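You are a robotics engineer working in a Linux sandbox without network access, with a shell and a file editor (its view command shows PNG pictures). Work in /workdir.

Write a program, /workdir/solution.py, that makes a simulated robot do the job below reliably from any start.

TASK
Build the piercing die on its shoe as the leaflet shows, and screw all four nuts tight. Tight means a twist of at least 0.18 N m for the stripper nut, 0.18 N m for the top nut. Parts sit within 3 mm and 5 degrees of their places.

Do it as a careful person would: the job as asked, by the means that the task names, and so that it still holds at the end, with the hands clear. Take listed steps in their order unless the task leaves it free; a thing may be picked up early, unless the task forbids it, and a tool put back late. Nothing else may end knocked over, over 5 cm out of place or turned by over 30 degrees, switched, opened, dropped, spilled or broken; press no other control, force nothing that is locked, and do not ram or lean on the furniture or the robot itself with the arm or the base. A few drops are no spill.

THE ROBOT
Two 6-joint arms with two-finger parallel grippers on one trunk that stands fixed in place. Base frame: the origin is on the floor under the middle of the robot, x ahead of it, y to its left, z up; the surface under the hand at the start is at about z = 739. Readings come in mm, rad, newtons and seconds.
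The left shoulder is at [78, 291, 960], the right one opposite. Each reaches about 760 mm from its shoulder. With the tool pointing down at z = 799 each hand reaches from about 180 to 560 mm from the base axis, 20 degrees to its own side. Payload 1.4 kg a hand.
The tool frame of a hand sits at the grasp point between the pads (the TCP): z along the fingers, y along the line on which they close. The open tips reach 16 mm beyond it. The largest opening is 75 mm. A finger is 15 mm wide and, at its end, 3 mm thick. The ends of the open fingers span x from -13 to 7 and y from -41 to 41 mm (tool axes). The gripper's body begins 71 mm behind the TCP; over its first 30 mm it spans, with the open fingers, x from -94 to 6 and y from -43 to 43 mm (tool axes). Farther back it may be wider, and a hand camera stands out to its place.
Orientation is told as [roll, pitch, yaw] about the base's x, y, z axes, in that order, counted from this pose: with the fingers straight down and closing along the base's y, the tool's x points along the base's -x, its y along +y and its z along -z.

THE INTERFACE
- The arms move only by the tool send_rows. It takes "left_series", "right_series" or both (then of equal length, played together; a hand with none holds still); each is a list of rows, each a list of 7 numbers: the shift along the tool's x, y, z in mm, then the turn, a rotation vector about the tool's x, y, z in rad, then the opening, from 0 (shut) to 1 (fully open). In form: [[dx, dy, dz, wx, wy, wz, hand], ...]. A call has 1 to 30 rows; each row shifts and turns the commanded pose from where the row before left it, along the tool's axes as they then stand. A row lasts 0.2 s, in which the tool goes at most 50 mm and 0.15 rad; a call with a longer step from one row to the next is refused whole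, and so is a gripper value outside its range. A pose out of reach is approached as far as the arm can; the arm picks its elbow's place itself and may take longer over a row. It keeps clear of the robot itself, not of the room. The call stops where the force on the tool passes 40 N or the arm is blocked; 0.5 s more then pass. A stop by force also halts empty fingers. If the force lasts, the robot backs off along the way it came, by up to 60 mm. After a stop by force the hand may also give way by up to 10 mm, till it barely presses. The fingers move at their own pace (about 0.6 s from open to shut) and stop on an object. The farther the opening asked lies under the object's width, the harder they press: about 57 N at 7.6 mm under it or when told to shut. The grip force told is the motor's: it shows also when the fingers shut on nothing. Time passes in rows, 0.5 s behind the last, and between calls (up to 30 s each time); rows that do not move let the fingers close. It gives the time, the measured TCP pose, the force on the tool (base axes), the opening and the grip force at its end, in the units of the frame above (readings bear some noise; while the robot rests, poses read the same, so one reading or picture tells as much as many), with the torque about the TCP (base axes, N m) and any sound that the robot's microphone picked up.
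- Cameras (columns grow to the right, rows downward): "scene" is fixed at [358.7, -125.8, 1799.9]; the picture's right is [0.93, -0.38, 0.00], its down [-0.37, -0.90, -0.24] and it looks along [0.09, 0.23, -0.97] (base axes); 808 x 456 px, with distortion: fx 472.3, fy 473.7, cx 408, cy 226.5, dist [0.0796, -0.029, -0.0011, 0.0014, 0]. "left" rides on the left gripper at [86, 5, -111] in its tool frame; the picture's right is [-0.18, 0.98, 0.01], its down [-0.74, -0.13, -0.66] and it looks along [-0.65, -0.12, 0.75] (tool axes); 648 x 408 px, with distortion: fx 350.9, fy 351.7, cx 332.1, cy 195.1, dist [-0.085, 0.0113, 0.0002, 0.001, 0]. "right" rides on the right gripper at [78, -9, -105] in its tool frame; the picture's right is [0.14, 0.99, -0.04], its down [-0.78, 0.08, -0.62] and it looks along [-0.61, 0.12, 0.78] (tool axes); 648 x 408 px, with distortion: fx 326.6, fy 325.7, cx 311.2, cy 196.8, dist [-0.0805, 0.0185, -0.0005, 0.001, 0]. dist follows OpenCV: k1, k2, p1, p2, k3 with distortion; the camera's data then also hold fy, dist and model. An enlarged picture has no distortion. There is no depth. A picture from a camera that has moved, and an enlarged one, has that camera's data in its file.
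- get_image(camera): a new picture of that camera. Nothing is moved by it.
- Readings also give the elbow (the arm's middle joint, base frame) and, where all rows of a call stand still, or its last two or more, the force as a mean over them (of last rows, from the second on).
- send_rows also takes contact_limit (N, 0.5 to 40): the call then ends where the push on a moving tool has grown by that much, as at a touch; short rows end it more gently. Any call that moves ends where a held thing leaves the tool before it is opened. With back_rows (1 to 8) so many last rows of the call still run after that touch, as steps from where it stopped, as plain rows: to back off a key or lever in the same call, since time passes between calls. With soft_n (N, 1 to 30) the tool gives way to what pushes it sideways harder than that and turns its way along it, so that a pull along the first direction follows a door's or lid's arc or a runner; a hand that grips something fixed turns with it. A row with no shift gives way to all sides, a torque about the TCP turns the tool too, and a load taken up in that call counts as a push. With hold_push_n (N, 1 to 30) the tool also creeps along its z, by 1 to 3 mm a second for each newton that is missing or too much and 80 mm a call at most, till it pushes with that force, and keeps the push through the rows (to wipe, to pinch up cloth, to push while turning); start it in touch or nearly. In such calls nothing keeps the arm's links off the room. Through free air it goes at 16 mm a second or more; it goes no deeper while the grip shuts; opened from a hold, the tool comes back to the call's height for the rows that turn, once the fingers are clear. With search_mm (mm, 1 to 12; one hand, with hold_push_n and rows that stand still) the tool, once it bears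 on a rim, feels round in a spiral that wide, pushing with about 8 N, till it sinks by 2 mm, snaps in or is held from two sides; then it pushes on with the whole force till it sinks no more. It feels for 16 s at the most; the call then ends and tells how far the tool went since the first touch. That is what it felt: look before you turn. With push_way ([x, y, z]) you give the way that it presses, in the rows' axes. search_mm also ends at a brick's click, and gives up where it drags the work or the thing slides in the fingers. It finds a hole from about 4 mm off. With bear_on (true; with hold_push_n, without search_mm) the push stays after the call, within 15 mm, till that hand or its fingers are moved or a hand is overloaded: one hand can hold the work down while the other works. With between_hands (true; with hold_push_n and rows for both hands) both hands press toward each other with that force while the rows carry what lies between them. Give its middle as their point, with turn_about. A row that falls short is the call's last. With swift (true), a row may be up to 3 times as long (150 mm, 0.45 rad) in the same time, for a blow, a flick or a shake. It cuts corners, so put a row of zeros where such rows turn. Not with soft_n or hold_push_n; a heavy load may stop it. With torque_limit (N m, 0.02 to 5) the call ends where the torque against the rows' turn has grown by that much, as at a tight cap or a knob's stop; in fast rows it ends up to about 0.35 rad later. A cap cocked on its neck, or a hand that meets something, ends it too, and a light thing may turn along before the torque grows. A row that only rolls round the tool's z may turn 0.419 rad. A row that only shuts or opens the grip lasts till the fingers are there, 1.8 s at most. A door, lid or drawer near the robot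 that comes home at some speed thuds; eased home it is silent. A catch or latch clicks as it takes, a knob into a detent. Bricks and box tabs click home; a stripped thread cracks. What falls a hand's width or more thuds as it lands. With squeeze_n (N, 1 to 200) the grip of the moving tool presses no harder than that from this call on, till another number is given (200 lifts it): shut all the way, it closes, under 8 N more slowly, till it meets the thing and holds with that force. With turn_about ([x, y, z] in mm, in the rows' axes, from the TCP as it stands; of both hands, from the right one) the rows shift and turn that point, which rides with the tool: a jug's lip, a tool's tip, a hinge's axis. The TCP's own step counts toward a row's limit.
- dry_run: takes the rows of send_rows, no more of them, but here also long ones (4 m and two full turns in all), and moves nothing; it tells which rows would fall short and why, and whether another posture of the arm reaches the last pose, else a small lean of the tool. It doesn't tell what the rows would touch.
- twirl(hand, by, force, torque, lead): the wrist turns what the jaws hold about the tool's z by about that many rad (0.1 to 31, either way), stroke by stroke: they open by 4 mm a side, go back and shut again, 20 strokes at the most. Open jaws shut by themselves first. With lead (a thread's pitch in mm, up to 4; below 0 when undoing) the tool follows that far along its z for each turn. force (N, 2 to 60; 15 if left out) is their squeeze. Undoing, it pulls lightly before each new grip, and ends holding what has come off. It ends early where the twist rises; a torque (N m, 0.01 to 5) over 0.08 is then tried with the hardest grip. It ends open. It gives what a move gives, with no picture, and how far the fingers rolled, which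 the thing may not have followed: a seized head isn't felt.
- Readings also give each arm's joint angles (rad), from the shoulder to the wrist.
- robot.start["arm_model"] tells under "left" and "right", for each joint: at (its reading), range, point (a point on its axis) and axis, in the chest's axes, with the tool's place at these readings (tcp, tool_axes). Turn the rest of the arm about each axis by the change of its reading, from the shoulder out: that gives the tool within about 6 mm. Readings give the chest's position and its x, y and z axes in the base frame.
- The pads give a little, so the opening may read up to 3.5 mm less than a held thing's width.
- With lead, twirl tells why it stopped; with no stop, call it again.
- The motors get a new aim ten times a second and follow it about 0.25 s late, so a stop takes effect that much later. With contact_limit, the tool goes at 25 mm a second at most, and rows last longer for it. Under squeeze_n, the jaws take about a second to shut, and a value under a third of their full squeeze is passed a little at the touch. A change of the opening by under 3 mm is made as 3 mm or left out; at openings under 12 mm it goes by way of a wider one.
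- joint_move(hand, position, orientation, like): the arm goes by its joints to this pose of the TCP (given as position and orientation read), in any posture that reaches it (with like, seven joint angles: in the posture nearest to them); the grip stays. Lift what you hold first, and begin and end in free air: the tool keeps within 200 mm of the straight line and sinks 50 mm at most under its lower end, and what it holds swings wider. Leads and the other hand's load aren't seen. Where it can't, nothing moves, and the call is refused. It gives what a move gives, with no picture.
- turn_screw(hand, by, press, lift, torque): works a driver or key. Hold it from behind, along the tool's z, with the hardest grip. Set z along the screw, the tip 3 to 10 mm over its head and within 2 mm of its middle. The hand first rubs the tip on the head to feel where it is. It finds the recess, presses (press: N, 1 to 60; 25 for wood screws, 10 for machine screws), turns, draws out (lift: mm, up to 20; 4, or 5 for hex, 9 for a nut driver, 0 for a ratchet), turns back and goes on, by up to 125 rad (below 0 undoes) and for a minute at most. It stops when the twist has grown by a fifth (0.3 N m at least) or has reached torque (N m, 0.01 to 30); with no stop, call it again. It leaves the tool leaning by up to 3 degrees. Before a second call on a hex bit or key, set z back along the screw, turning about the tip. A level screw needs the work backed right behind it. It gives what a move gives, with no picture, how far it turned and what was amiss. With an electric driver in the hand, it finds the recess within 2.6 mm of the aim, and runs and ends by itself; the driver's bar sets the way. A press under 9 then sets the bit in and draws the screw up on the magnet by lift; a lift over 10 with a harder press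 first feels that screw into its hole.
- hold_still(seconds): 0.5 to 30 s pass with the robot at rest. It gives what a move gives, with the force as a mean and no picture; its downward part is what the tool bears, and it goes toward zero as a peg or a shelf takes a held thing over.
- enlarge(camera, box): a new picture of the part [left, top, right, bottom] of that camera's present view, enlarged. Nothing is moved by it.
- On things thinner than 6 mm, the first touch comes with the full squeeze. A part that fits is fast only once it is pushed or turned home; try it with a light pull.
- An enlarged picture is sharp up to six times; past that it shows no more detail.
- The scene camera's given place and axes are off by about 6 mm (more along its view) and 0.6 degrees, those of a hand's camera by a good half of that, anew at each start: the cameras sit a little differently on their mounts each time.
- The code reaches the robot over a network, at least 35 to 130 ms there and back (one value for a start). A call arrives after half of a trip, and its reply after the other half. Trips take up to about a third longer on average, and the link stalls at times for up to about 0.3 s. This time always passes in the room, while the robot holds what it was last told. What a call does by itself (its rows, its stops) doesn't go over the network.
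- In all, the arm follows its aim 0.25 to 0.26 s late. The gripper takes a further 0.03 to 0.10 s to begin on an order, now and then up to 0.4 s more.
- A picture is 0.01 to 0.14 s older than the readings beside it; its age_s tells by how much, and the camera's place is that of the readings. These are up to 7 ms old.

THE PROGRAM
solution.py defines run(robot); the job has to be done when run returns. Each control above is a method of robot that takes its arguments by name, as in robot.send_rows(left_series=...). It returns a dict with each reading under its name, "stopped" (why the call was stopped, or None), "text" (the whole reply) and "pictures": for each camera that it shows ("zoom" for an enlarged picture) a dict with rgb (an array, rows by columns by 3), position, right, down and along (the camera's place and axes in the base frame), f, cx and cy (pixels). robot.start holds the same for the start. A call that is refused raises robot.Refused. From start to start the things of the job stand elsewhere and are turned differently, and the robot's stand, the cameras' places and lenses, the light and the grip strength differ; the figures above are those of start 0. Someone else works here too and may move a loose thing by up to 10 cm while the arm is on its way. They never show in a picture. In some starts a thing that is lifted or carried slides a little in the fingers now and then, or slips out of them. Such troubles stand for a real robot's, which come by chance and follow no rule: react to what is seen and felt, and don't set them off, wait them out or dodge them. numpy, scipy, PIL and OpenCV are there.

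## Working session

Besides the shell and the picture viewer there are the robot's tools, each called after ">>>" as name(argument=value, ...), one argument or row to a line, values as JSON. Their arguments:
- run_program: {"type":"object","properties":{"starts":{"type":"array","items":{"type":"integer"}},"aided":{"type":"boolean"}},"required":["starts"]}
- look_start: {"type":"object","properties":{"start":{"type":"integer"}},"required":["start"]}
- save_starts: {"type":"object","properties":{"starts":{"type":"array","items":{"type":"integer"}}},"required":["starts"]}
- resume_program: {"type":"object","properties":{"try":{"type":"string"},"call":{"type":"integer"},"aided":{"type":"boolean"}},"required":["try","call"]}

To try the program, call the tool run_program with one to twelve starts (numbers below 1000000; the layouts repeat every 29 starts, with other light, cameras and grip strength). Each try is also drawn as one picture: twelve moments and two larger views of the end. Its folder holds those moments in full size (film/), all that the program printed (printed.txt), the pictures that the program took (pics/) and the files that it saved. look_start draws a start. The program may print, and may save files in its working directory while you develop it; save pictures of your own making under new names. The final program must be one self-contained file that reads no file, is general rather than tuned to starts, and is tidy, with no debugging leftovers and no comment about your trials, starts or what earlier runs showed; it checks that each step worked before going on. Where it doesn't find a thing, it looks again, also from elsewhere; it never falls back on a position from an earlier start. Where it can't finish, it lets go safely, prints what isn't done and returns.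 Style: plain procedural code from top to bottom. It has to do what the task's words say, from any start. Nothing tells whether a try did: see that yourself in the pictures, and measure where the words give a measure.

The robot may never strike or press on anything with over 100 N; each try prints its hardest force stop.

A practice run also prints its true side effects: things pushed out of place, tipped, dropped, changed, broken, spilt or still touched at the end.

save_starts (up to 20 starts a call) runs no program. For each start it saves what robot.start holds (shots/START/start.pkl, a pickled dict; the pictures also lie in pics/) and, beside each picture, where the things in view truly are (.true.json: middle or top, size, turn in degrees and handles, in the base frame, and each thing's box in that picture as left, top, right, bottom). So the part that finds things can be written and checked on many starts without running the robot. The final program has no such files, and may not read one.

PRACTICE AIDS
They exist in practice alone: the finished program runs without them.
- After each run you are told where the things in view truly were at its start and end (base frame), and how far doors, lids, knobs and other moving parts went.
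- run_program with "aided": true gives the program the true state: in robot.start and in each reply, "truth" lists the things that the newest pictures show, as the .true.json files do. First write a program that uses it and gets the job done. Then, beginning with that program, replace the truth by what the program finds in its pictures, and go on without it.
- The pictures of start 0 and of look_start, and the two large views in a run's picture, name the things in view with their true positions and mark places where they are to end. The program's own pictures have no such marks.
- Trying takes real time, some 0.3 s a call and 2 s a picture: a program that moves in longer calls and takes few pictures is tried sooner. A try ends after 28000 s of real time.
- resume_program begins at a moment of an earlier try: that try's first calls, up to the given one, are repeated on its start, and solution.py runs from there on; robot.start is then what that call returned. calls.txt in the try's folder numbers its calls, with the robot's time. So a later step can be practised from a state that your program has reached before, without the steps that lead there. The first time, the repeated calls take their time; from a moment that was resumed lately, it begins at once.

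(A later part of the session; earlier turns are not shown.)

View /workdir/tmp/a.png

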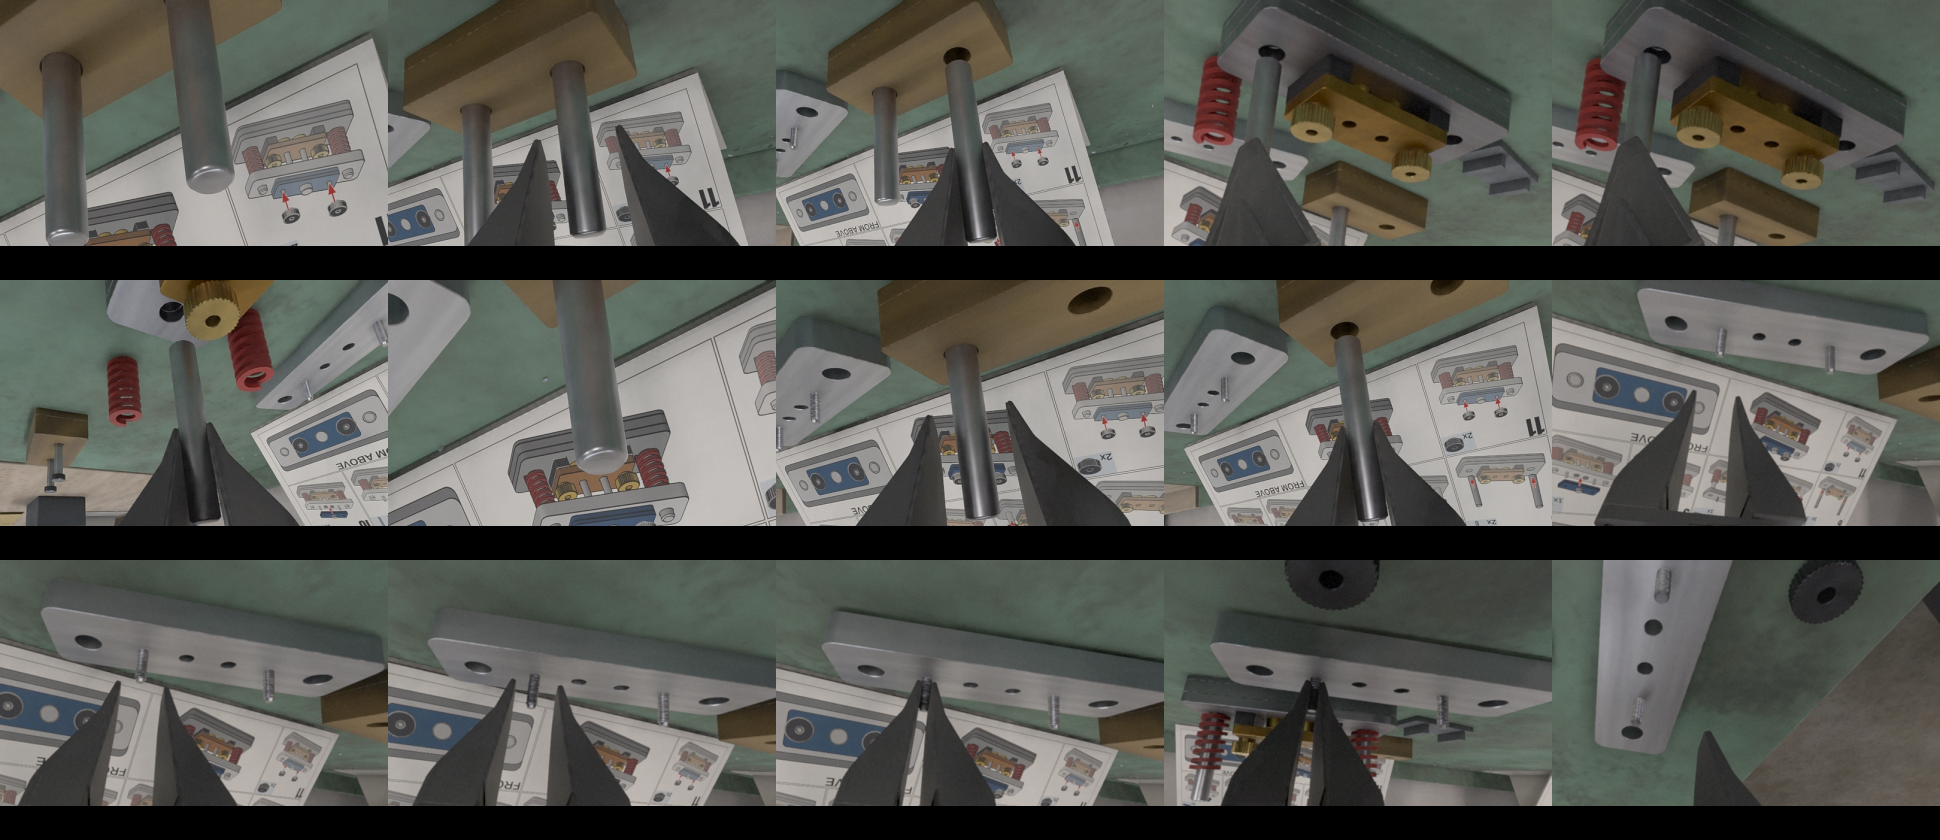

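>>> resume_program(
  try="048_start205",
  call=623,
)

```text
start 205: the program ran to its end; ended at 1004 s after 0 calls; force stops 0; side effects: the hand isn't clear of ds pillar; picture: runs/051_start205/film.png
truly, at the start (base frame, mm): die shoe middle [484.0, -43.0, 765.0], turned -85.0 degrees; stripper plate middle [516.0, 104.0, 759.0], turned -65.0 degrees; punch plate middle [644.0, -89.0, 757.0], turned -72.0 degrees; backing plate middle [340.0, -462.0, 750.0], turned -102.0 degrees; die button middle [543.0, -256.0, 748.0], turned 100.0 degrees; strip guide middle [413.0, 167.0, 745.0], turned 28.0 degrees; guide pillar middle [628.0, 111.0, 797.0], turned 141.0 degrees; die spring middle [555.0, -112.0, 766.0], turned -20.0 degrees; headed punch middle [475.0, -323.0, 779.0], turned 4.0 degrees; die button middle [347.0, 163.0, 748.0], turned 55.0 degrees; strip guide middle [386.0, -127.0, 745.0], turned 115.0 degrees; guide pillar middle [628.0, 54.0, 797.0], turned 132.0 degrees; die spring middle [497.0, -198.0, 766.0], turned -63.0 degrees; headed punch middle [478.0, -376.0, 779.0], turned -53.0 degrees; stripper nut middle [348.0, 56.0, 747.0], turned -143.0 degrees; top nut middle [331.0, -288.0, 747.0], turned 66.0 degrees
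truly, at the end (base frame, mm): die shoe middle [484.0, -43.0, 765.0], turned -85.0 degrees; stripper plate middle [485.0, -44.0, 778.0], turned -85.0 degrees; punch plate middle [644.0, -89.0, 757.0], turned -72.0 degrees; backing plate middle [340.0, -462.0, 750.0], turned -102.0 degrees; die button middle [485.0, -56.0, 763.0], turned 134.0 degrees; strip guide middle [481.0, -5.0, 768.0], turned -85.0 degrees; guide pillar middle [490.0, -113.0, 792.0], turned 115.0 degrees; die spring middle [555.0, -112.0, 766.0], turned -20.0 degrees; headed punch middle [475.0, -323.0, 779.0], turned 4.0 degrees; die button middle [483.0, -31.0, 763.0], turned 70.0 degrees; strip guide middle [488.0, -82.0, 768.0], turned 95.0 degrees; guide pillar middle [628.0, 54.0, 797.0], turned 133.0 degrees; die spring middle [497.0, -198.0, 766.0], turned -63.0 degrees; headed punch middle [478.0, -376.0, 779.0], turned -53.0 degrees; stripper nut middle [487.0, -82.0, 790.0], turned -84.0 degrees; stripper nut middle [481.0, -5.0, 790.0], turned 23.0 degrees
{'stopped': None, 'clock': 1004.5, 'left_position': [486.2, -115.2, 818.2], 'left_orientation': [0.014, -0.599, -0.803], 'left_contact_force': [-0.4, 0.5, -0.2], 'left_mean force': [0.07, 0.25, 0.09], 'left_ft_torque': [0.06, -0.01, -0.02], 'left_opening': 22.1, 'left_finger_force': 0.0, 'left_joint angles': [0.773, 1.047, 0.0, 0.963, 0.531, 1.567, -0.024], 'right_position': [318.4, -188.7, 947.6], 'right_orientation': [0.002, -0.786, 0.566], 'right_contact_force': [0.4, -0.5, 1.1], 'right_mean force': [-0.15, -0.17, 1.32], 'right_ft_torque': [-0.02, 0.06, -0.02], 'right_opening': 74.9, 'right_finger_force': 0.0, 'right_joint angles': [0.335, -0.485, 0.0, 2.471, 0.384, 1.407, -0.164], "left joints allow a turn about the tool's z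 of": [2.094, -2.094]}
```

```bash
cd /workdir; python3 dev/sh.py 4 048_start205 c609 c610 c614 c615 c619 c620 c621 c627
```

```text
(no output)
```

View /workdir/tmp/a.png

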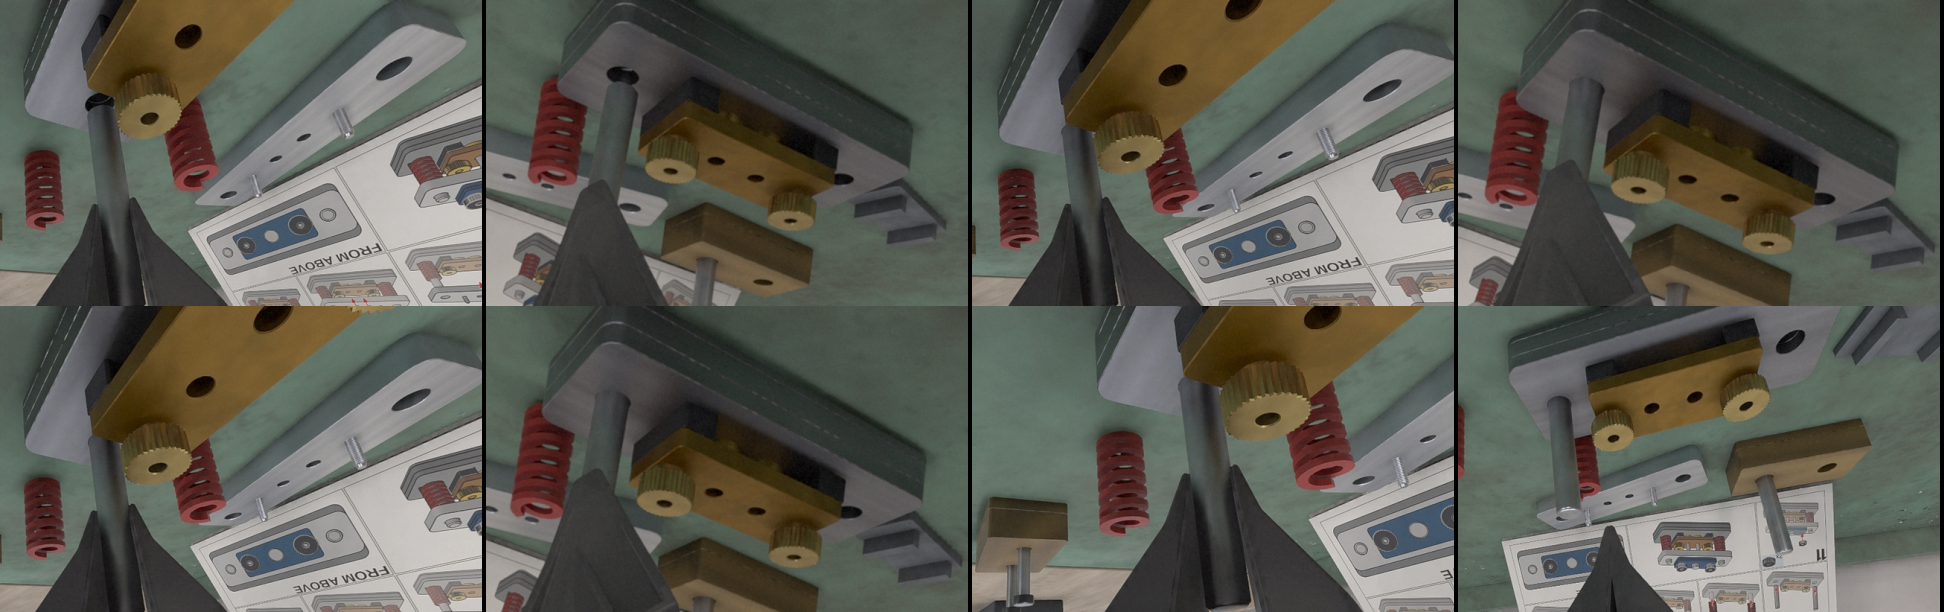

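>>> resume_program(
  try="048_start205",
  call=740,
)

```text
start 205: the program ran to its end; ended at 1162 s after 0 calls; force stops 0; side effects: none; picture: runs/052_start205/film.png
truly, at the start (base frame, mm): die shoe middle [484.0, -43.0, 765.0], turned -85.0 degrees; stripper plate middle [516.0, 104.0, 759.0], turned -65.0 degrees; punch plate middle [644.0, -89.0, 757.0], turned -72.0 degrees; backing plate middle [340.0, -462.0, 750.0], turned -102.0 degrees; die button middle [543.0, -256.0, 748.0], turned 100.0 degrees; strip guide middle [413.0, 167.0, 745.0], turned 28.0 degrees; guide pillar middle [628.0, 111.0, 797.0], turned 141.0 degrees; die spring middle [555.0, -112.0, 766.0], turned -20.0 degrees; headed punch middle [475.0, -323.0, 779.0], turned 4.0 degrees; die button middle [347.0, 163.0, 748.0], turned 55.0 degrees; strip guide middle [386.0, -127.0, 745.0], turned 115.0 degrees; guide pillar middle [628.0, 54.0, 797.0], turned 132.0 degrees; die spring middle [497.0, -198.0, 766.0], turned -63.0 degrees; headed punch middle [478.0, -376.0, 779.0], turned -53.0 degrees; stripper nut middle [348.0, 56.0, 747.0], turned -143.0 degrees; top nut middle [331.0, -288.0, 747.0], turned 66.0 degrees
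truly, at the end (base frame, mm): die shoe middle [484.0, -43.0, 765.0], turned -85.0 degrees; stripper plate middle [485.0, -44.0, 778.0], turned -85.0 degrees; punch plate middle [644.0, -89.0, 757.0], turned -72.0 degrees; backing plate middle [340.0, -462.0, 750.0], turned -102.0 degrees; strip guide middle [481.0, -5.0, 768.0], turned -85.0 degrees; guide pillar middle [490.0, -113.0, 792.0], turned 116.0 degrees; die spring middle [479.0, 27.0, 789.0], turned 45.0 degrees; headed punch middle [475.0, -323.0, 779.0], turned 4.0 degrees; die button middle [483.0, -31.0, 763.0], turned 70.0 degrees; strip guide middle [488.0, -82.0, 768.0], turned 95.0 degrees; guide pillar middle [479.0, 27.0, 792.0], turned 68.0 degrees; die spring middle [490.0, -114.0, 789.0], turned -60.0 degrees; headed punch middle [478.0, -376.0, 779.0], turned -53.0 degrees; stripper nut middle [487.0, -82.0, 790.0], turned -84.0 degrees; top nut middle [331.0, -288.0, 747.0], turned 66.0 degrees; stripper nut middle [481.0, -5.0, 790.0], turned 23.0 degrees
{'stopped': None, 'clock': 1162.0, 'left_position': [269.4, 433.3, 967.2], 'left_orientation': [0.007, -0.155, 0.513], 'left_contact_force': [1.5, 1.2, 0.5], 'left_ft_torque': [0.03, -0.01, -0.03], 'left_opening': 74.2, 'left_finger_force': 0.3, 'left_joint angles': [-0.559, -0.066, 0.0, 1.925, 1.127, 1.571, -0.044], 'right_position': [648.0, -125.2, 824.1], 'right_orientation': [0.019, -0.642, 0.319], 'right_contact_force': [0.6, -0.3, 1.6], 'right_ft_torque': [0.0, 0.02, -0.04], 'right_opening': 24.1, 'right_finger_force': 0.0, 'right_joint angles': [0.279, 1.1, 0.0, 0.857, 0.543, 1.527, -0.031], "right joints allow a turn about the tool's z of": [2.094, -1.92]}
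```

>>> resume_program(
  try="048_start205",
  call=797,
)

```text
start 205: the program ran to its end; ended at 1243 s after 0 calls; force stops 0; side effects: none; picture: runs/053_start205/film.png
truly, at the start (base frame, mm): die shoe middle [484.0, -43.0, 765.0], turned -85.0 degrees; stripper plate middle [516.0, 104.0, 759.0], turned -65.0 degrees; punch plate middle [644.0, -89.0, 757.0], turned -72.0 degrees; backing plate middle [340.0, -462.0, 750.0], turned -102.0 degrees; die button middle [543.0, -256.0, 748.0], turned 100.0 degrees; strip guide middle [413.0, 167.0, 745.0], turned 28.0 degrees; guide pillar middle [628.0, 111.0, 797.0], turned 141.0 degrees; die spring middle [555.0, -112.0, 766.0], turned -20.0 degrees; headed punch middle [475.0, -323.0, 779.0], turned 4.0 degrees; die button middle [347.0, 163.0, 748.0], turned 55.0 degrees; strip guide middle [386.0, -127.0, 745.0], turned 115.0 degrees; guide pillar middle [628.0, 54.0, 797.0], turned 132.0 degrees; die spring middle [497.0, -198.0, 766.0], turned -63.0 degrees; headed punch middle [478.0, -376.0, 779.0], turned -53.0 degrees; stripper nut middle [348.0, 56.0, 747.0], turned -143.0 degrees; top nut middle [331.0, -288.0, 747.0], turned 66.0 degrees
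truly, at the end (base frame, mm): die shoe middle [484.0, -43.0, 765.0], turned -85.0 degrees; stripper plate middle [485.0, -44.0, 778.0], turned -85.0 degrees; punch plate middle [484.0, -43.0, 834.0], turned -85.0 degrees; backing plate middle [340.0, -462.0, 750.0], turned -102.0 degrees; guide pillar middle [490.0, -113.0, 792.0], turned 116.0 degrees; headed punch middle [475.0, -323.0, 779.0], turned 4.0 degrees; guide pillar middle [479.0, 27.0, 792.0], turned 68.0 degrees; headed punch middle [478.0, -376.0, 779.0], turned -53.0 degrees; top nut middle [331.0, -288.0, 747.0], turned 66.0 degrees; top nut middle [313.0, -36.0, 747.0], turned -156.0 degrees; punch block middle [477.0, -350.0, 754.0], turned -87.0 degrees; clamp nut middle [479.0, 402.0, 746.0], turned 118.0 degrees; slotted strap middle [478.0, 524.0, 745.0], turned -72.0 degrees; ground parallel middle [406.0, 672.0, 746.0], turned -138.0 degrees; tee bolt middle [564.0, 476.0, 774.0], turned -72.0 degrees; stepped packer middle [571.0, 393.0, 763.0], turned -114.0 degrees
{'stopped': None, 'clock': 1243.4, 'left_position': [270.8, 434.2, 968.4], 'left_orientation': [0.002, -0.168, 0.512], 'left_contact_force': [0.2, 0.3, 0.7], 'left_ft_torque': [0.05, 0.01, 0.02], 'left_opening': 74.2, 'left_finger_force': 0.3, 'left_joint angles': [-0.562, -0.072, 0.0, 1.925, 1.121, 1.566, -0.051], 'right_position': [475.5, -326.2, 858.6], 'right_orientation': [0.049, 0.126, -1.676], 'right_contact_force': [-0.2, -0.5, 1.6], 'right_ft_torque': [0.02, 0.01, 0.0], 'right_opening': 32.0, 'right_finger_force': 0.0, 'right_joint angles': [-0.22, 0.607, 0.0, 1.548, 0.953, 1.442, 1.461], "right joints allow a turn about the tool's z of": [0.524, -3.665]}
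```

>>> resume_program(
  try="048_start205",
  call=901,
)

```text
start 205: the program ran to its end; ended at 1368 s after 0 calls; force stops 1, the hardest at 111 N; side effects: ds top is still touched; ds punch is still touched; picture: runs/054_start205/film.png
truly, at the start (base frame, mm): die shoe middle [484.0, -43.0, 765.0], turned -85.0 degrees; stripper plate middle [516.0, 104.0, 759.0], turned -65.0 degrees; punch plate middle [644.0, -89.0, 757.0], turned -72.0 degrees; backing plate middle [340.0, -462.0, 750.0], turned -102.0 degrees; die button middle [543.0, -256.0, 748.0], turned 100.0 degrees; strip guide middle [413.0, 167.0, 745.0], turned 28.0 degrees; guide pillar middle [628.0, 111.0, 797.0], turned 141.0 degrees; die spring middle [555.0, -112.0, 766.0], turned -20.0 degrees; headed punch middle [475.0, -323.0, 779.0], turned 4.0 degrees; die button middle [347.0, 163.0, 748.0], turned 55.0 degrees; strip guide middle [386.0, -127.0, 745.0], turned 115.0 degrees; guide pillar middle [628.0, 54.0, 797.0], turned 132.0 degrees; die spring middle [497.0, -198.0, 766.0], turned -63.0 degrees; headed punch middle [478.0, -376.0, 779.0], turned -53.0 degrees; stripper nut middle [348.0, 56.0, 747.0], turned -143.0 degrees; top nut middle [331.0, -288.0, 747.0], turned 66.0 degrees
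truly, at the end (base frame, mm): die shoe middle [485.0, -43.0, 765.0], turned -86.0 degrees; stripper plate middle [486.0, -43.0, 778.0], turned -86.0 degrees; punch plate middle [488.0, -42.0, 834.0], turned -86.0 degrees; backing plate middle [340.0, -462.0, 750.0], turned -102.0 degrees; strip guide middle [483.0, -5.0, 768.0], turned -86.0 degrees; guide pillar middle [491.0, -112.0, 792.0], turned 109.0 degrees; die spring middle [481.0, 28.0, 789.0], turned 5.0 degrees; headed punch middle [488.0, -55.0, 808.0], turned 6.0 degrees; guide pillar middle [482.0, 28.0, 792.0], turned 64.0 degrees; die spring middle [491.0, -112.0, 789.0], turned -60.0 degrees; headed punch middle [486.0, -29.0, 814.0], turned -30.0 degrees; stripper nut middle [488.0, -81.0, 790.0], turned -84.0 degrees; stripper nut middle [483.0, -4.0, 790.0], turned 23.0 degrees; top nut middle [313.0, -36.0, 747.0], turned -156.0 degrees; stripper rest middle [506.0, 114.0, 747.0], turned -102.0 degrees; pillar block middle [627.0, 83.0, 754.0], turned -90.0 degrees
{'stopped': None, 'clock': 1367.5, 'left_position': [382.6, 111.2, 1004.5], 'left_orientation': [0.005, -0.749, -0.861], 'left_contact_force': [1.5, 0.2, 0.6], 'left_ft_torque': [0.04, 0.06, 0.05], 'left_opening': 74.2, 'left_finger_force': 0.1, 'left_joint angles': [0.443, -0.082, 0.0, 1.936, 0.583, 1.297, -0.312], 'right_position': [478.0, -31.7, 852.4], 'right_orientation': [0.026, -0.993, 0.592], 'right_contact_force': [-9.9, -6.9, 14.7], 'right_ft_torque': [-0.04, 0.16, 0.01], 'right_opening': 12.2, 'right_finger_force': 57.1, 'right_joint angles': [0.553, 0.466, 0.0, 2.114, -0.429, 1.511, -0.021], 'stops so far': '1, the hardest at 111 N', '2.07 times; it has an f, cx and cy of its own': ''}
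```

>>> resume_program(
  try="048_start205",
  call=848,
)

```text
start 205: the program ran to its end; ended at 1307 s after 0 calls; force stops 1, the hardest at 111 N; side effects: none; picture: runs/055_start205/film.png
truly, at the start (base frame, mm): die shoe middle [484.0, -43.0, 765.0], turned -85.0 degrees; stripper plate middle [516.0, 104.0, 759.0], turned -65.0 degrees; punch plate middle [644.0, -89.0, 757.0], turned -72.0 degrees; backing plate middle [340.0, -462.0, 750.0], turned -102.0 degrees; die button middle [543.0, -256.0, 748.0], turned 100.0 degrees; strip guide middle [413.0, 167.0, 745.0], turned 28.0 degrees; guide pillar middle [628.0, 111.0, 797.0], turned 141.0 degrees; die spring middle [555.0, -112.0, 766.0], turned -20.0 degrees; headed punch middle [475.0, -323.0, 779.0], turned 4.0 degrees; die button middle [347.0, 163.0, 748.0], turned 55.0 degrees; strip guide middle [386.0, -127.0, 745.0], turned 115.0 degrees; guide pillar middle [628.0, 54.0, 797.0], turned 132.0 degrees; die spring middle [497.0, -198.0, 766.0], turned -63.0 degrees; headed punch middle [478.0, -376.0, 779.0], turned -53.0 degrees; stripper nut middle [348.0, 56.0, 747.0], turned -143.0 degrees; top nut middle [331.0, -288.0, 747.0], turned 66.0 degrees
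truly, at the end (base frame, mm): die shoe middle [485.0, -43.0, 765.0], turned -86.0 degrees; stripper plate middle [486.0, -43.0, 778.0], turned -86.0 degrees; punch plate middle [486.0, -42.0, 834.0], turned -86.0 degrees; backing plate middle [340.0, -462.0, 750.0], turned -102.0 degrees; guide pillar middle [491.0, -112.0, 792.0], turned 109.0 degrees; headed punch middle [487.0, -55.0, 808.0], turned 7.0 degrees; guide pillar middle [481.0, 28.0, 792.0], turned 64.0 degrees; headed punch middle [478.0, -376.0, 779.0], turned -53.0 degrees; top nut middle [331.0, -288.0, 747.0], turned 66.0 degrees; top nut middle [313.0, -36.0, 747.0], turned -156.0 degrees; punch block middle [477.0, -350.0, 754.0], turned -87.0 degrees; clamp nut middle [479.0, 402.0, 746.0], turned 118.0 degrees; slotted strap middle [478.0, 524.0, 745.0], turned -72.0 degrees; ground parallel middle [406.0, 672.0, 746.0], turned -138.0 degrees; tee bolt middle [564.0, 476.0, 774.0], turned -72.0 degrees; stepped packer middle [571.0, 393.0, 763.0], turned -114.0 degrees
{'stopped': None, 'clock': 1307.3, 'left_position': [270.0, 433.9, 968.6], 'left_orientation': [0.023, -0.141, 0.506], 'left_contact_force': [-0.8, -0.2, -0.4], 'left_ft_torque': [0.03, 0.04, 0.01], 'left_opening': 74.2, 'left_finger_force': 0.3, 'left_joint angles': [-0.548, -0.051, 0.0, 1.906, 1.145, 1.588, -0.042], 'right_position': [475.0, -380.9, 857.7], 'right_orientation': [0.01, -0.386, 0.059], 'right_contact_force': [-0.1, -0.5, 1.8], 'right_ft_torque': [0.01, 0.02, -0.04], 'right_opening': 32.0, 'right_finger_force': 0.0, 'right_joint angles': [-0.211, 0.483, 0.0, 1.721, 0.569, 1.459, -0.251], "right joints allow a turn about the tool's z of": [2.443, -1.745], 'stops so far': '1, the hardest at 111 N'}
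```

>>> resume_program(
  try="048_start205",
  call=834,
)

```text
start 205: the program ran to its end; ended at 1283 s after 0 calls; force stops 1, the hardest at 111 N; side effects: ds punch is still touched; picture: runs/056_start205/film.png
truly, at the start (base frame, mm): die shoe middle [484.0, -43.0, 765.0], turned -85.0 degrees; stripper plate middle [516.0, 104.0, 759.0], turned -65.0 degrees; punch plate middle [644.0, -89.0, 757.0], turned -72.0 degrees; backing plate middle [340.0, -462.0, 750.0], turned -102.0 degrees; die button middle [543.0, -256.0, 748.0], turned 100.0 degrees; strip guide middle [413.0, 167.0, 745.0], turned 28.0 degrees; guide pillar middle [628.0, 111.0, 797.0], turned 141.0 degrees; die spring middle [555.0, -112.0, 766.0], turned -20.0 degrees; headed punch middle [475.0, -323.0, 779.0], turned 4.0 degrees; die button middle [347.0, 163.0, 748.0], turned 55.0 degrees; strip guide middle [386.0, -127.0, 745.0], turned 115.0 degrees; guide pillar middle [628.0, 54.0, 797.0], turned 132.0 degrees; die spring middle [497.0, -198.0, 766.0], turned -63.0 degrees; headed punch middle [478.0, -376.0, 779.0], turned -53.0 degrees; stripper nut middle [348.0, 56.0, 747.0], turned -143.0 degrees; top nut middle [331.0, -288.0, 747.0], turned 66.0 degrees
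truly, at the end (base frame, mm): die shoe middle [484.0, -43.0, 765.0], turned -85.0 degrees; stripper plate middle [485.0, -43.0, 778.0], turned -85.0 degrees; punch plate middle [485.0, -44.0, 834.0], turned -85.0 degrees; guide pillar middle [491.0, -114.0, 792.0], turned 115.0 degrees; headed punch middle [486.0, -56.0, 810.0], turned 14.0 degrees; guide pillar middle [479.0, 27.0, 792.0], turned 71.0 degrees; headed punch middle [478.0, -376.0, 779.0], turned -53.0 degrees; top nut middle [331.0, -288.0, 747.0], turned 66.0 degrees; top nut middle [313.0, -36.0, 747.0], turned -156.0 degrees; stripper rest middle [506.0, 114.0, 747.0], turned -102.0 degrees; pillar block middle [627.0, 83.0, 754.0], turned -90.0 degrees; punch block middle [477.0, -350.0, 754.0], turned -87.0 degrees; leaflet middle [817.0, -44.0, 872.0], turned -88.0 degrees
{'stopped': None, 'clock': 1283.4, 'left_position': [308.9, -4.2, 1009.2], 'left_orientation': [-0.009, -0.754, -0.154], 'left_contact_force': [1.6, 0.1, -0.6], 'left_ft_torque': [0.01, 0.02, 0.01], 'left_opening': 74.2, 'left_finger_force': 0.1, 'left_joint angles': [1.045, 0.096, 0.0, 1.71, 0.796, 2.126, 0.73], 'right_position': [484.7, -51.3, 853.5], 'right_orientation': [0.019, 0.15, -1.475], 'right_contact_force': [-1.1, -1.5, 2.3], 'right_ft_torque': [-0.05, 0.02, 0.01], 'right_opening': 12.2, 'right_finger_force': 57.1, 'right_joint angles': [0.4, 0.822, 0.0, 1.208, 1.047, 1.433, 1.88], 'stops so far': '1, the hardest at 111 N', '3.24 times; it has an f, cx and cy of its own': ''}
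```

```bash
cd /workdir; python3 dev/sh.py 5 048_start205 c802 c805 c811 c815 c816 c819 c820 c823 c824 c832 c833 c834 c845 c846 c847
```

```text
(no output)
```

View /workdir/tmp/a.png

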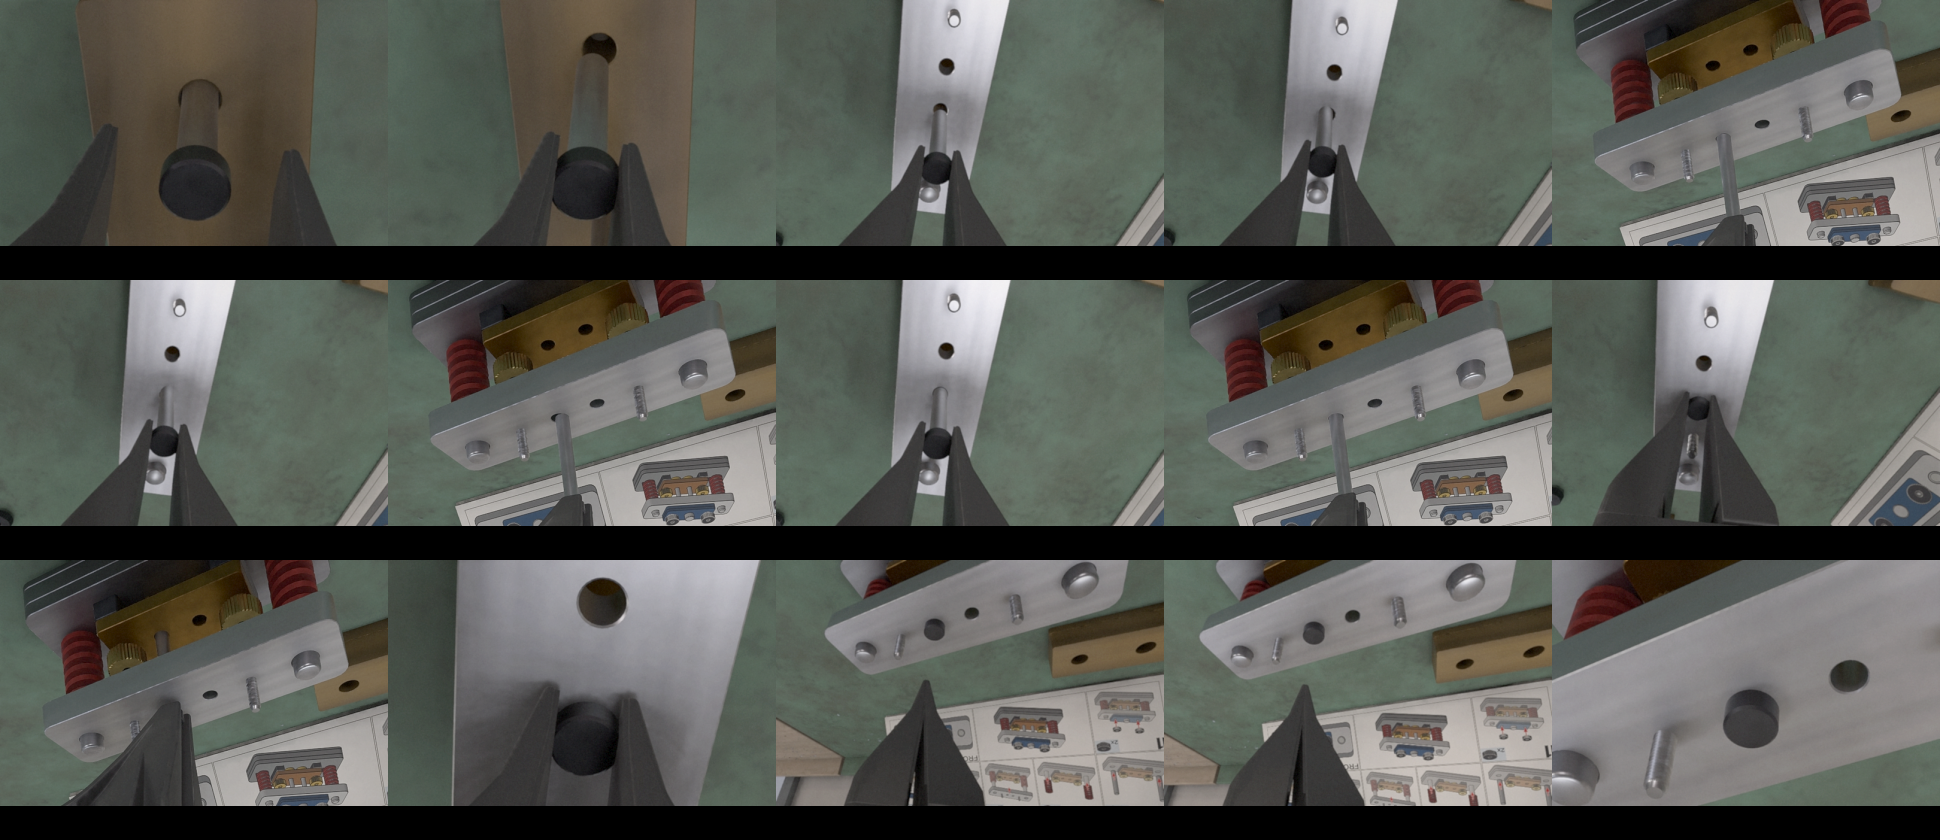

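>>> resume_program(
  try="048_start205",
  call=809,
)

```text
start 205: the program ran to its end; ended at 1260 s after 0 calls; force stops 0; side effects: ds punch is still touched; picture: runs/057_start205/film.png
truly, at the start (base frame, mm): die shoe middle [484.0, -43.0, 765.0], turned -85.0 degrees; stripper plate middle [516.0, 104.0, 759.0], turned -65.0 degrees; punch plate middle [644.0, -89.0, 757.0], turned -72.0 degrees; backing plate middle [340.0, -462.0, 750.0], turned -102.0 degrees; die button middle [543.0, -256.0, 748.0], turned 100.0 degrees; strip guide middle [413.0, 167.0, 745.0], turned 28.0 degrees; guide pillar middle [628.0, 111.0, 797.0], turned 141.0 degrees; die spring middle [555.0, -112.0, 766.0], turned -20.0 degrees; headed punch middle [475.0, -323.0, 779.0], turned 4.0 degrees; die button middle [347.0, 163.0, 748.0], turned 55.0 degrees; strip guide middle [386.0, -127.0, 745.0], turned 115.0 degrees; guide pillar middle [628.0, 54.0, 797.0], turned 132.0 degrees; die spring middle [497.0, -198.0, 766.0], turned -63.0 degrees; headed punch middle [478.0, -376.0, 779.0], turned -53.0 degrees; stripper nut middle [348.0, 56.0, 747.0], turned -143.0 degrees; top nut middle [331.0, -288.0, 747.0], turned 66.0 degrees
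truly, at the end (base frame, mm): die shoe middle [484.0, -43.0, 765.0], turned -85.0 degrees; stripper plate middle [485.0, -44.0, 778.0], turned -85.0 degrees; punch plate middle [484.0, -43.0, 834.0], turned -85.0 degrees; backing plate middle [340.0, -462.0, 750.0], turned -102.0 degrees; guide pillar middle [490.0, -113.0, 792.0], turned 116.0 degrees; headed punch middle [488.0, -58.0, 884.0], turned 15.0 degrees; guide pillar middle [479.0, 27.0, 792.0], turned 68.0 degrees; top nut middle [331.0, -288.0, 747.0], turned 66.0 degrees; top nut middle [313.0, -36.0, 747.0], turned -156.0 degrees; stripper rest middle [506.0, 114.0, 747.0], turned -102.0 degrees; pillar block middle [627.0, 83.0, 754.0], turned -90.0 degrees; leaflet middle [817.0, -44.0, 872.0], turned -88.0 degrees; punch block middle [477.0, -350.0, 754.0], turned -87.0 degrees
{'stopped': None, 'clock': 1259.8, 'left_position': [308.7, -4.4, 1008.9], 'left_orientation': [-0.009, -0.752, -0.155], 'left_contact_force': [-0.5, 1.3, 0.1], 'left_ft_torque': [0.06, 0.06, -0.05], 'left_opening': 74.2, 'left_finger_force': 0.3, 'left_joint angles': [1.045, 0.096, 0.0, 1.71, 0.796, 2.124, 0.73], 'right_position': [487.0, -53.7, 927.7], 'right_orientation': [0.03, 0.145, -1.477], 'right_contact_force': [3.5, 0.9, 1.0], 'right_ft_torque': [0.01, 0.0, -0.01], 'right_opening': 12.2, 'right_finger_force': 57.1, 'right_joint angles': [0.394, 0.787, 0.0, 0.972, 1.311, 1.442, 1.878], "left joints allow a turn about the tool's z of": [2.967, -1.222]}
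```

>>> resume_program(
  try="048_start205",
  call=818,
)

```text
start 205: the program ran to its end; ended at 1267 s after 0 calls; force stops 0; side effects: ds punch is still touched; picture: runs/058_start205/film.png
truly, at the start (base frame, mm): die shoe middle [484.0, -43.0, 765.0], turned -85.0 degrees; stripper plate middle [516.0, 104.0, 759.0], turned -65.0 degrees; punch plate middle [644.0, -89.0, 757.0], turned -72.0 degrees; backing plate middle [340.0, -462.0, 750.0], turned -102.0 degrees; die button middle [543.0, -256.0, 748.0], turned 100.0 degrees; strip guide middle [413.0, 167.0, 745.0], turned 28.0 degrees; guide pillar middle [628.0, 111.0, 797.0], turned 141.0 degrees; die spring middle [555.0, -112.0, 766.0], turned -20.0 degrees; headed punch middle [475.0, -323.0, 779.0], turned 4.0 degrees; die button middle [347.0, 163.0, 748.0], turned 55.0 degrees; strip guide middle [386.0, -127.0, 745.0], turned 115.0 degrees; guide pillar middle [628.0, 54.0, 797.0], turned 132.0 degrees; die spring middle [497.0, -198.0, 766.0], turned -63.0 degrees; headed punch middle [478.0, -376.0, 779.0], turned -53.0 degrees; stripper nut middle [348.0, 56.0, 747.0], turned -143.0 degrees; top nut middle [331.0, -288.0, 747.0], turned 66.0 degrees
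truly, at the end (base frame, mm): die shoe middle [484.0, -43.0, 765.0], turned -85.0 degrees; stripper plate middle [485.0, -44.0, 778.0], turned -85.0 degrees; punch plate middle [484.0, -43.0, 834.0], turned -85.0 degrees; backing plate middle [340.0, -462.0, 750.0], turned -102.0 degrees; guide pillar middle [490.0, -113.0, 792.0], turned 116.0 degrees; headed punch middle [486.0, -54.0, 864.0], turned 15.0 degrees; guide pillar middle [479.0, 27.0, 792.0], turned 68.0 degrees; headed punch middle [478.0, -376.0, 779.0], turned -53.0 degrees; top nut middle [331.0, -288.0, 747.0], turned 66.0 degrees; top nut middle [313.0, -36.0, 747.0], turned -156.0 degrees; stripper rest middle [506.0, 114.0, 747.0], turned -102.0 degrees; pillar block middle [627.0, 83.0, 754.0], turned -90.0 degrees; punch block middle [477.0, -350.0, 754.0], turned -87.0 degrees; leaflet middle [817.0, -44.0, 872.0], turned -88.0 degrees
{'stopped': None, 'clock': 1267.4, 'left_position': [308.9, -4.4, 1009.1], 'left_orientation': [-0.01, -0.754, -0.153], 'left_contact_force': [-0.5, 1.2, 0.1], 'left_mean force': [-0.06, 0.93, 0.22], 'left_ft_torque': [0.09, 0.04, -0.06], 'left_opening': 74.2, 'left_finger_force': 0.0, 'left_joint angles': [1.045, 0.096, 0.0, 1.71, 0.796, 2.126, 0.731], 'right_position': [484.4, -49.8, 906.8], 'right_orientation': [0.021, 0.157, -1.475], 'right_contact_force': [-4.1, -2.5, -0.5], 'right_mean force': [0.04, -0.6, 3.29], 'right_ft_torque': [0.02, 0.04, 0.01], 'right_opening': 12.2, 'right_finger_force': 57.1, 'right_joint angles': [0.4, 0.789, 0.0, 1.054, 1.232, 1.428, 1.88], "right joints allow a turn about the tool's z of": [0.175, -1.047]}
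```

>>> resume_program(
  try="048_start205",
  call=827,
)

```text
start 205: the program ran to its end; ended at 1275 s after 0 calls; force stops 0; side effects: ds punch is still touched; picture: runs/059_start205/film.png
truly, at the start (base frame, mm): die shoe middle [484.0, -43.0, 765.0], turned -85.0 degrees; stripper plate middle [516.0, 104.0, 759.0], turned -65.0 degrees; punch plate middle [644.0, -89.0, 757.0], turned -72.0 degrees; backing plate middle [340.0, -462.0, 750.0], turned -102.0 degrees; die button middle [543.0, -256.0, 748.0], turned 100.0 degrees; strip guide middle [413.0, 167.0, 745.0], turned 28.0 degrees; guide pillar middle [628.0, 111.0, 797.0], turned 141.0 degrees; die spring middle [555.0, -112.0, 766.0], turned -20.0 degrees; headed punch middle [475.0, -323.0, 779.0], turned 4.0 degrees; die button middle [347.0, 163.0, 748.0], turned 55.0 degrees; strip guide middle [386.0, -127.0, 745.0], turned 115.0 degrees; guide pillar middle [628.0, 54.0, 797.0], turned 132.0 degrees; die spring middle [497.0, -198.0, 766.0], turned -63.0 degrees; headed punch middle [478.0, -376.0, 779.0], turned -53.0 degrees; stripper nut middle [348.0, 56.0, 747.0], turned -143.0 degrees; top nut middle [331.0, -288.0, 747.0], turned 66.0 degrees
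truly, at the end (base frame, mm): die shoe middle [484.0, -43.0, 765.0], turned -85.0 degrees; stripper plate middle [485.0, -44.0, 778.0], turned -85.0 degrees; punch plate middle [484.0, -43.0, 834.0], turned -85.0 degrees; backing plate middle [340.0, -462.0, 750.0], turned -102.0 degrees; strip guide middle [481.0, -5.0, 768.0], turned -85.0 degrees; guide pillar middle [490.0, -113.0, 792.0], turned 116.0 degrees; die spring middle [479.0, 27.0, 789.0], turned 45.0 degrees; headed punch middle [486.0, -56.0, 843.0], turned 15.0 degrees; strip guide middle [488.0, -82.0, 768.0], turned 95.0 degrees; guide pillar middle [479.0, 27.0, 792.0], turned 68.0 degrees; die spring middle [490.0, -114.0, 789.0], turned -60.0 degrees; headed punch middle [478.0, -376.0, 779.0], turned -53.0 degrees; stripper nut middle [487.0, -82.0, 790.0], turned -84.0 degrees; top nut middle [331.0, -288.0, 747.0], turned 66.0 degrees; stripper nut middle [481.0, -5.0, 790.0], turned 23.0 degrees; top nut middle [313.0, -36.0, 747.0], turned -156.0 degrees
{'stopped': None, 'clock': 1275.1, 'left_position': [308.9, -4.4, 1009.1], 'left_orientation': [-0.01, -0.754, -0.153], 'left_contact_force': [-0.5, 1.2, 0.1], 'left_mean force': [-0.05, 0.91, 0.23], 'left_ft_torque': [0.09, 0.04, -0.06], 'left_opening': 74.2, 'left_finger_force': 0.0, 'left_joint angles': [1.045, 0.096, 0.0, 1.71, 0.796, 2.126, 0.731], 'right_position': [484.8, -52.0, 885.1], 'right_orientation': [0.019, 0.146, -1.475], 'right_contact_force': [0.1, -0.7, 0.7], 'right_mean force': [-0.42, -0.38, 0.95], 'right_ft_torque': [-0.01, 0.06, 0.01], 'right_opening': 12.2, 'right_finger_force': 57.1, 'right_joint angles': [0.398, 0.799, 0.0, 1.119, 1.161, 1.436, 1.88], "right joints allow a turn about the tool's z of": [0.175, -1.396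]}
```

>>> resume_program(
  try="048_start205",
  call=830,
)

```text
start 205: the program ran to its end; ended at 1281 s after 0 calls; force stops 0; side effects: ds top is still touched; ds punch is still touched; picture: runs/060_start205/film.png
truly, at the start (base frame, mm): die shoe middle [484.0, -43.0, 765.0], turned -85.0 degrees; stripper plate middle [516.0, 104.0, 759.0], turned -65.0 degrees; punch plate middle [644.0, -89.0, 757.0], turned -72.0 degrees; backing plate middle [340.0, -462.0, 750.0], turned -102.0 degrees; die button middle [543.0, -256.0, 748.0], turned 100.0 degrees; strip guide middle [413.0, 167.0, 745.0], turned 28.0 degrees; guide pillar middle [628.0, 111.0, 797.0], turned 141.0 degrees; die spring middle [555.0, -112.0, 766.0], turned -20.0 degrees; headed punch middle [475.0, -323.0, 779.0], turned 4.0 degrees; die button middle [347.0, 163.0, 748.0], turned 55.0 degrees; strip guide middle [386.0, -127.0, 745.0], turned 115.0 degrees; guide pillar middle [628.0, 54.0, 797.0], turned 132.0 degrees; die spring middle [497.0, -198.0, 766.0], turned -63.0 degrees; headed punch middle [478.0, -376.0, 779.0], turned -53.0 degrees; stripper nut middle [348.0, 56.0, 747.0], turned -143.0 degrees; top nut middle [331.0, -288.0, 747.0], turned 66.0 degrees
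truly, at the end (base frame, mm): die shoe middle [484.0, -43.0, 765.0], turned -85.0 degrees; stripper plate middle [485.0, -44.0, 778.0], turned -85.0 degrees; punch plate middle [484.0, -43.0, 834.0], turned -85.0 degrees; backing plate middle [340.0, -462.0, 750.0], turned -102.0 degrees; strip guide middle [481.0, -5.0, 768.0], turned -85.0 degrees; guide pillar middle [490.0, -113.0, 792.0], turned 117.0 degrees; die spring middle [479.0, 27.0, 789.0], turned 45.0 degrees; headed punch middle [486.0, -56.0, 810.0], turned 15.0 degrees; strip guide middle [488.0, -82.0, 768.0], turned 95.0 degrees; guide pillar middle [479.0, 27.0, 792.0], turned 68.0 degrees; die spring middle [490.0, -114.0, 789.0], turned -58.0 degrees; headed punch middle [478.0, -376.0, 779.0], turned -53.0 degrees; stripper nut middle [487.0, -82.0, 790.0], turned -84.0 degrees; top nut middle [331.0, -288.0, 747.0], turned 66.0 degrees; stripper nut middle [481.0, -5.0, 790.0], turned 23.0 degrees; top nut middle [313.0, -36.0, 747.0], turned -156.0 degrees
{'stopped': None, 'clock': 1281.2, 'left_position': [308.9, -4.4, 1009.1], 'left_orientation': [-0.01, -0.754, -0.153], 'left_contact_force': [-0.5, 1.2, 0.1], 'left_mean force': [-0.05, 0.91, 0.23], 'left_ft_torque': [0.1, 0.04, -0.06], 'left_opening': 74.2, 'left_finger_force': 0.0, 'left_joint angles': [1.045, 0.096, 0.0, 1.71, 0.794, 2.126, 0.731], 'right_position': [484.5, -51.7, 852.7], 'right_orientation': [0.023, 0.148, -1.473], 'right_contact_force': [3.0, -0.3, 6.6], 'right_mean force': [1.08, -0.12, 4.42], 'right_ft_torque': [-0.14, 0.07, 0.0], 'right_opening': 12.2, 'right_finger_force': 57.1, 'right_joint angles': [0.398, 0.82, 0.0, 1.213, 1.044, 1.435, 1.878], "right joints allow a turn about the tool's z of": [0.175, -4.014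]}
```

```bash
cd /workdir; cat > dev/peek.py <<'EOF'
def run(robot):
    s=robot.start
    print({k:v for k,v in s.items() if k not in ('pictures','arm_model','text','chest position','chest axes') and 'elbow' not in k and 'left' not in k})
    for i in range(8):
        r=robot.send_rows(right_series=[[0,0,1.5,0,0,0,0]]+[[0]*7]*3)
        print(r['stopped'],r['right_position'],r['right_contact_force'],r.get('right_mean force'),r.get('stops so far'))
EOF
```

```text
(no output)
```

>>> resume_program(
  try="048_start205",
  call=831,
)

```text
start 205: the program ran to its end; ended at 1294 s after 8 calls; force stops 1, the hardest at 111 N; side effects: ds top is still touched; ds punch is still touched; picture: runs/061_start205/film.png
truly, at the start (base frame, mm): die shoe middle [484.0, -43.0, 765.0], turned -85.0 degrees; stripper plate middle [516.0, 104.0, 759.0], turned -65.0 degrees; punch plate middle [644.0, -89.0, 757.0], turned -72.0 degrees; backing plate middle [340.0, -462.0, 750.0], turned -102.0 degrees; die button middle [543.0, -256.0, 748.0], turned 100.0 degrees; strip guide middle [413.0, 167.0, 745.0], turned 28.0 degrees; guide pillar middle [628.0, 111.0, 797.0], turned 141.0 degrees; die spring middle [555.0, -112.0, 766.0], turned -20.0 degrees; headed punch middle [475.0, -323.0, 779.0], turned 4.0 degrees; die button middle [347.0, 163.0, 748.0], turned 55.0 degrees; strip guide middle [386.0, -127.0, 745.0], turned 115.0 degrees; guide pillar middle [628.0, 54.0, 797.0], turned 132.0 degrees; die spring middle [497.0, -198.0, 766.0], turned -63.0 degrees; headed punch middle [478.0, -376.0, 779.0], turned -53.0 degrees; stripper nut middle [348.0, 56.0, 747.0], turned -143.0 degrees; top nut middle [331.0, -288.0, 747.0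], turned 66.0 degrees
truly, at the end (base frame, mm): die shoe middle [486.0, -42.0, 765.0], turned -86.0 degrees; stripper plate middle [486.0, -43.0, 778.0], turned -86.0 degrees; punch plate middle [486.0, -42.0, 834.0], turned -87.0 degrees; backing plate middle [340.0, -462.0, 750.0], turned -102.0 degrees; strip guide middle [483.0, -4.0, 768.0], turned -86.0 degrees; guide pillar middle [490.0, -113.0, 792.0], turned 113.0 degrees; die spring middle [482.0, 28.0, 789.0], turned 7.0 degrees; headed punch middle [487.0, -55.0, 810.0], turned 11.0 degrees; strip guide middle [489.0, -81.0, 768.0], turned 94.0 degrees; guide pillar middle [482.0, 28.0, 792.0], turned 64.0 degrees; die spring middle [490.0, -112.0, 789.0], turned -68.0 degrees; headed punch middle [478.0, -376.0, 779.0], turned -53.0 degrees; stripper nut middle [488.0, -81.0, 790.0], turned -84.0 degrees; top nut middle [331.0, -288.0, 747.0], turned 66.0 degrees; stripper nut middle [483.0, -4.0, 790.0], turned 23.0 degrees; top nut middle [313.0, -36.0, 747.0], turned -156.0 degrees
{'stopped': 'stopped in row 4 (right hand): the force on the tool passed its limit at 111 N (the readings are from after the stop); the commanded pose is now the measured one', 'clock': 1282.8, 'right_position': [484.4, -50.9, 853.4], 'right_orientation': [0.021, 0.15, -1.473], 'right_contact_force': [4.4, 0.5, 2.7], 'right_mean force': [0.19, -4.25, 16.27], 'right_ft_torque': [-0.06, 0.05, 0.03], 'right_opening': 12.2, 'right_finger_force': 57.1, 'right_joint angles': [0.4, 0.822, 0.0, 1.208, 1.047, 1.433, 1.88], "right joints allow a turn about the tool's z of": [0.175, -4.014], 'stops so far': '1, the hardest at 111 N', 'stopped in row 4 (right hand)': 'the force on the tool passed its limit at 111 N (the readings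 are from after the stop); the commanded pose is now the measured one'}
None [485.9, -49.4, 856.1] [-0.2, -0.3, 3.6] [-0.32, -0.22, 2.8] 1, the hardest at 111 N
None [485.8, -49.5, 855.3] [0.4, -1.8, 4.4] [0.21, -0.6, 3.91] 1, the hardest at 111 N
None [485.8, -49.3, 852.8] [0.3, -0.7, 2.5] [0.06, -0.3, 2.17] 1, the hardest at 111 N
None [485.1, -49.7, 852.5] [-0.1, -1.3, 4.7] [0.32, -0.9, 4.2] 1, the hardest at 111 N
None [485.1, -49.6, 852.2] [1.2, -1.0, 8.5] [1.87, -0.9, 9.22] 1, the hardest at 111 N
None [484.7, -49.4, 851.6] [2.9, -1.9, 12.3] [2.41, -2.03, 12.06] 1, the hardest at 111 N
None [484.7, -49.3, 851.2] [-1.8, -3.9, 11.7] [-2.14, -3.69, 11.37] 1, the hardest at 111 N
None [484.7, -49.4, 851.1] [2.4, -2.9, 15.1] [1.78, -2.87, 15.75] 1, the hardest at 111 N
```

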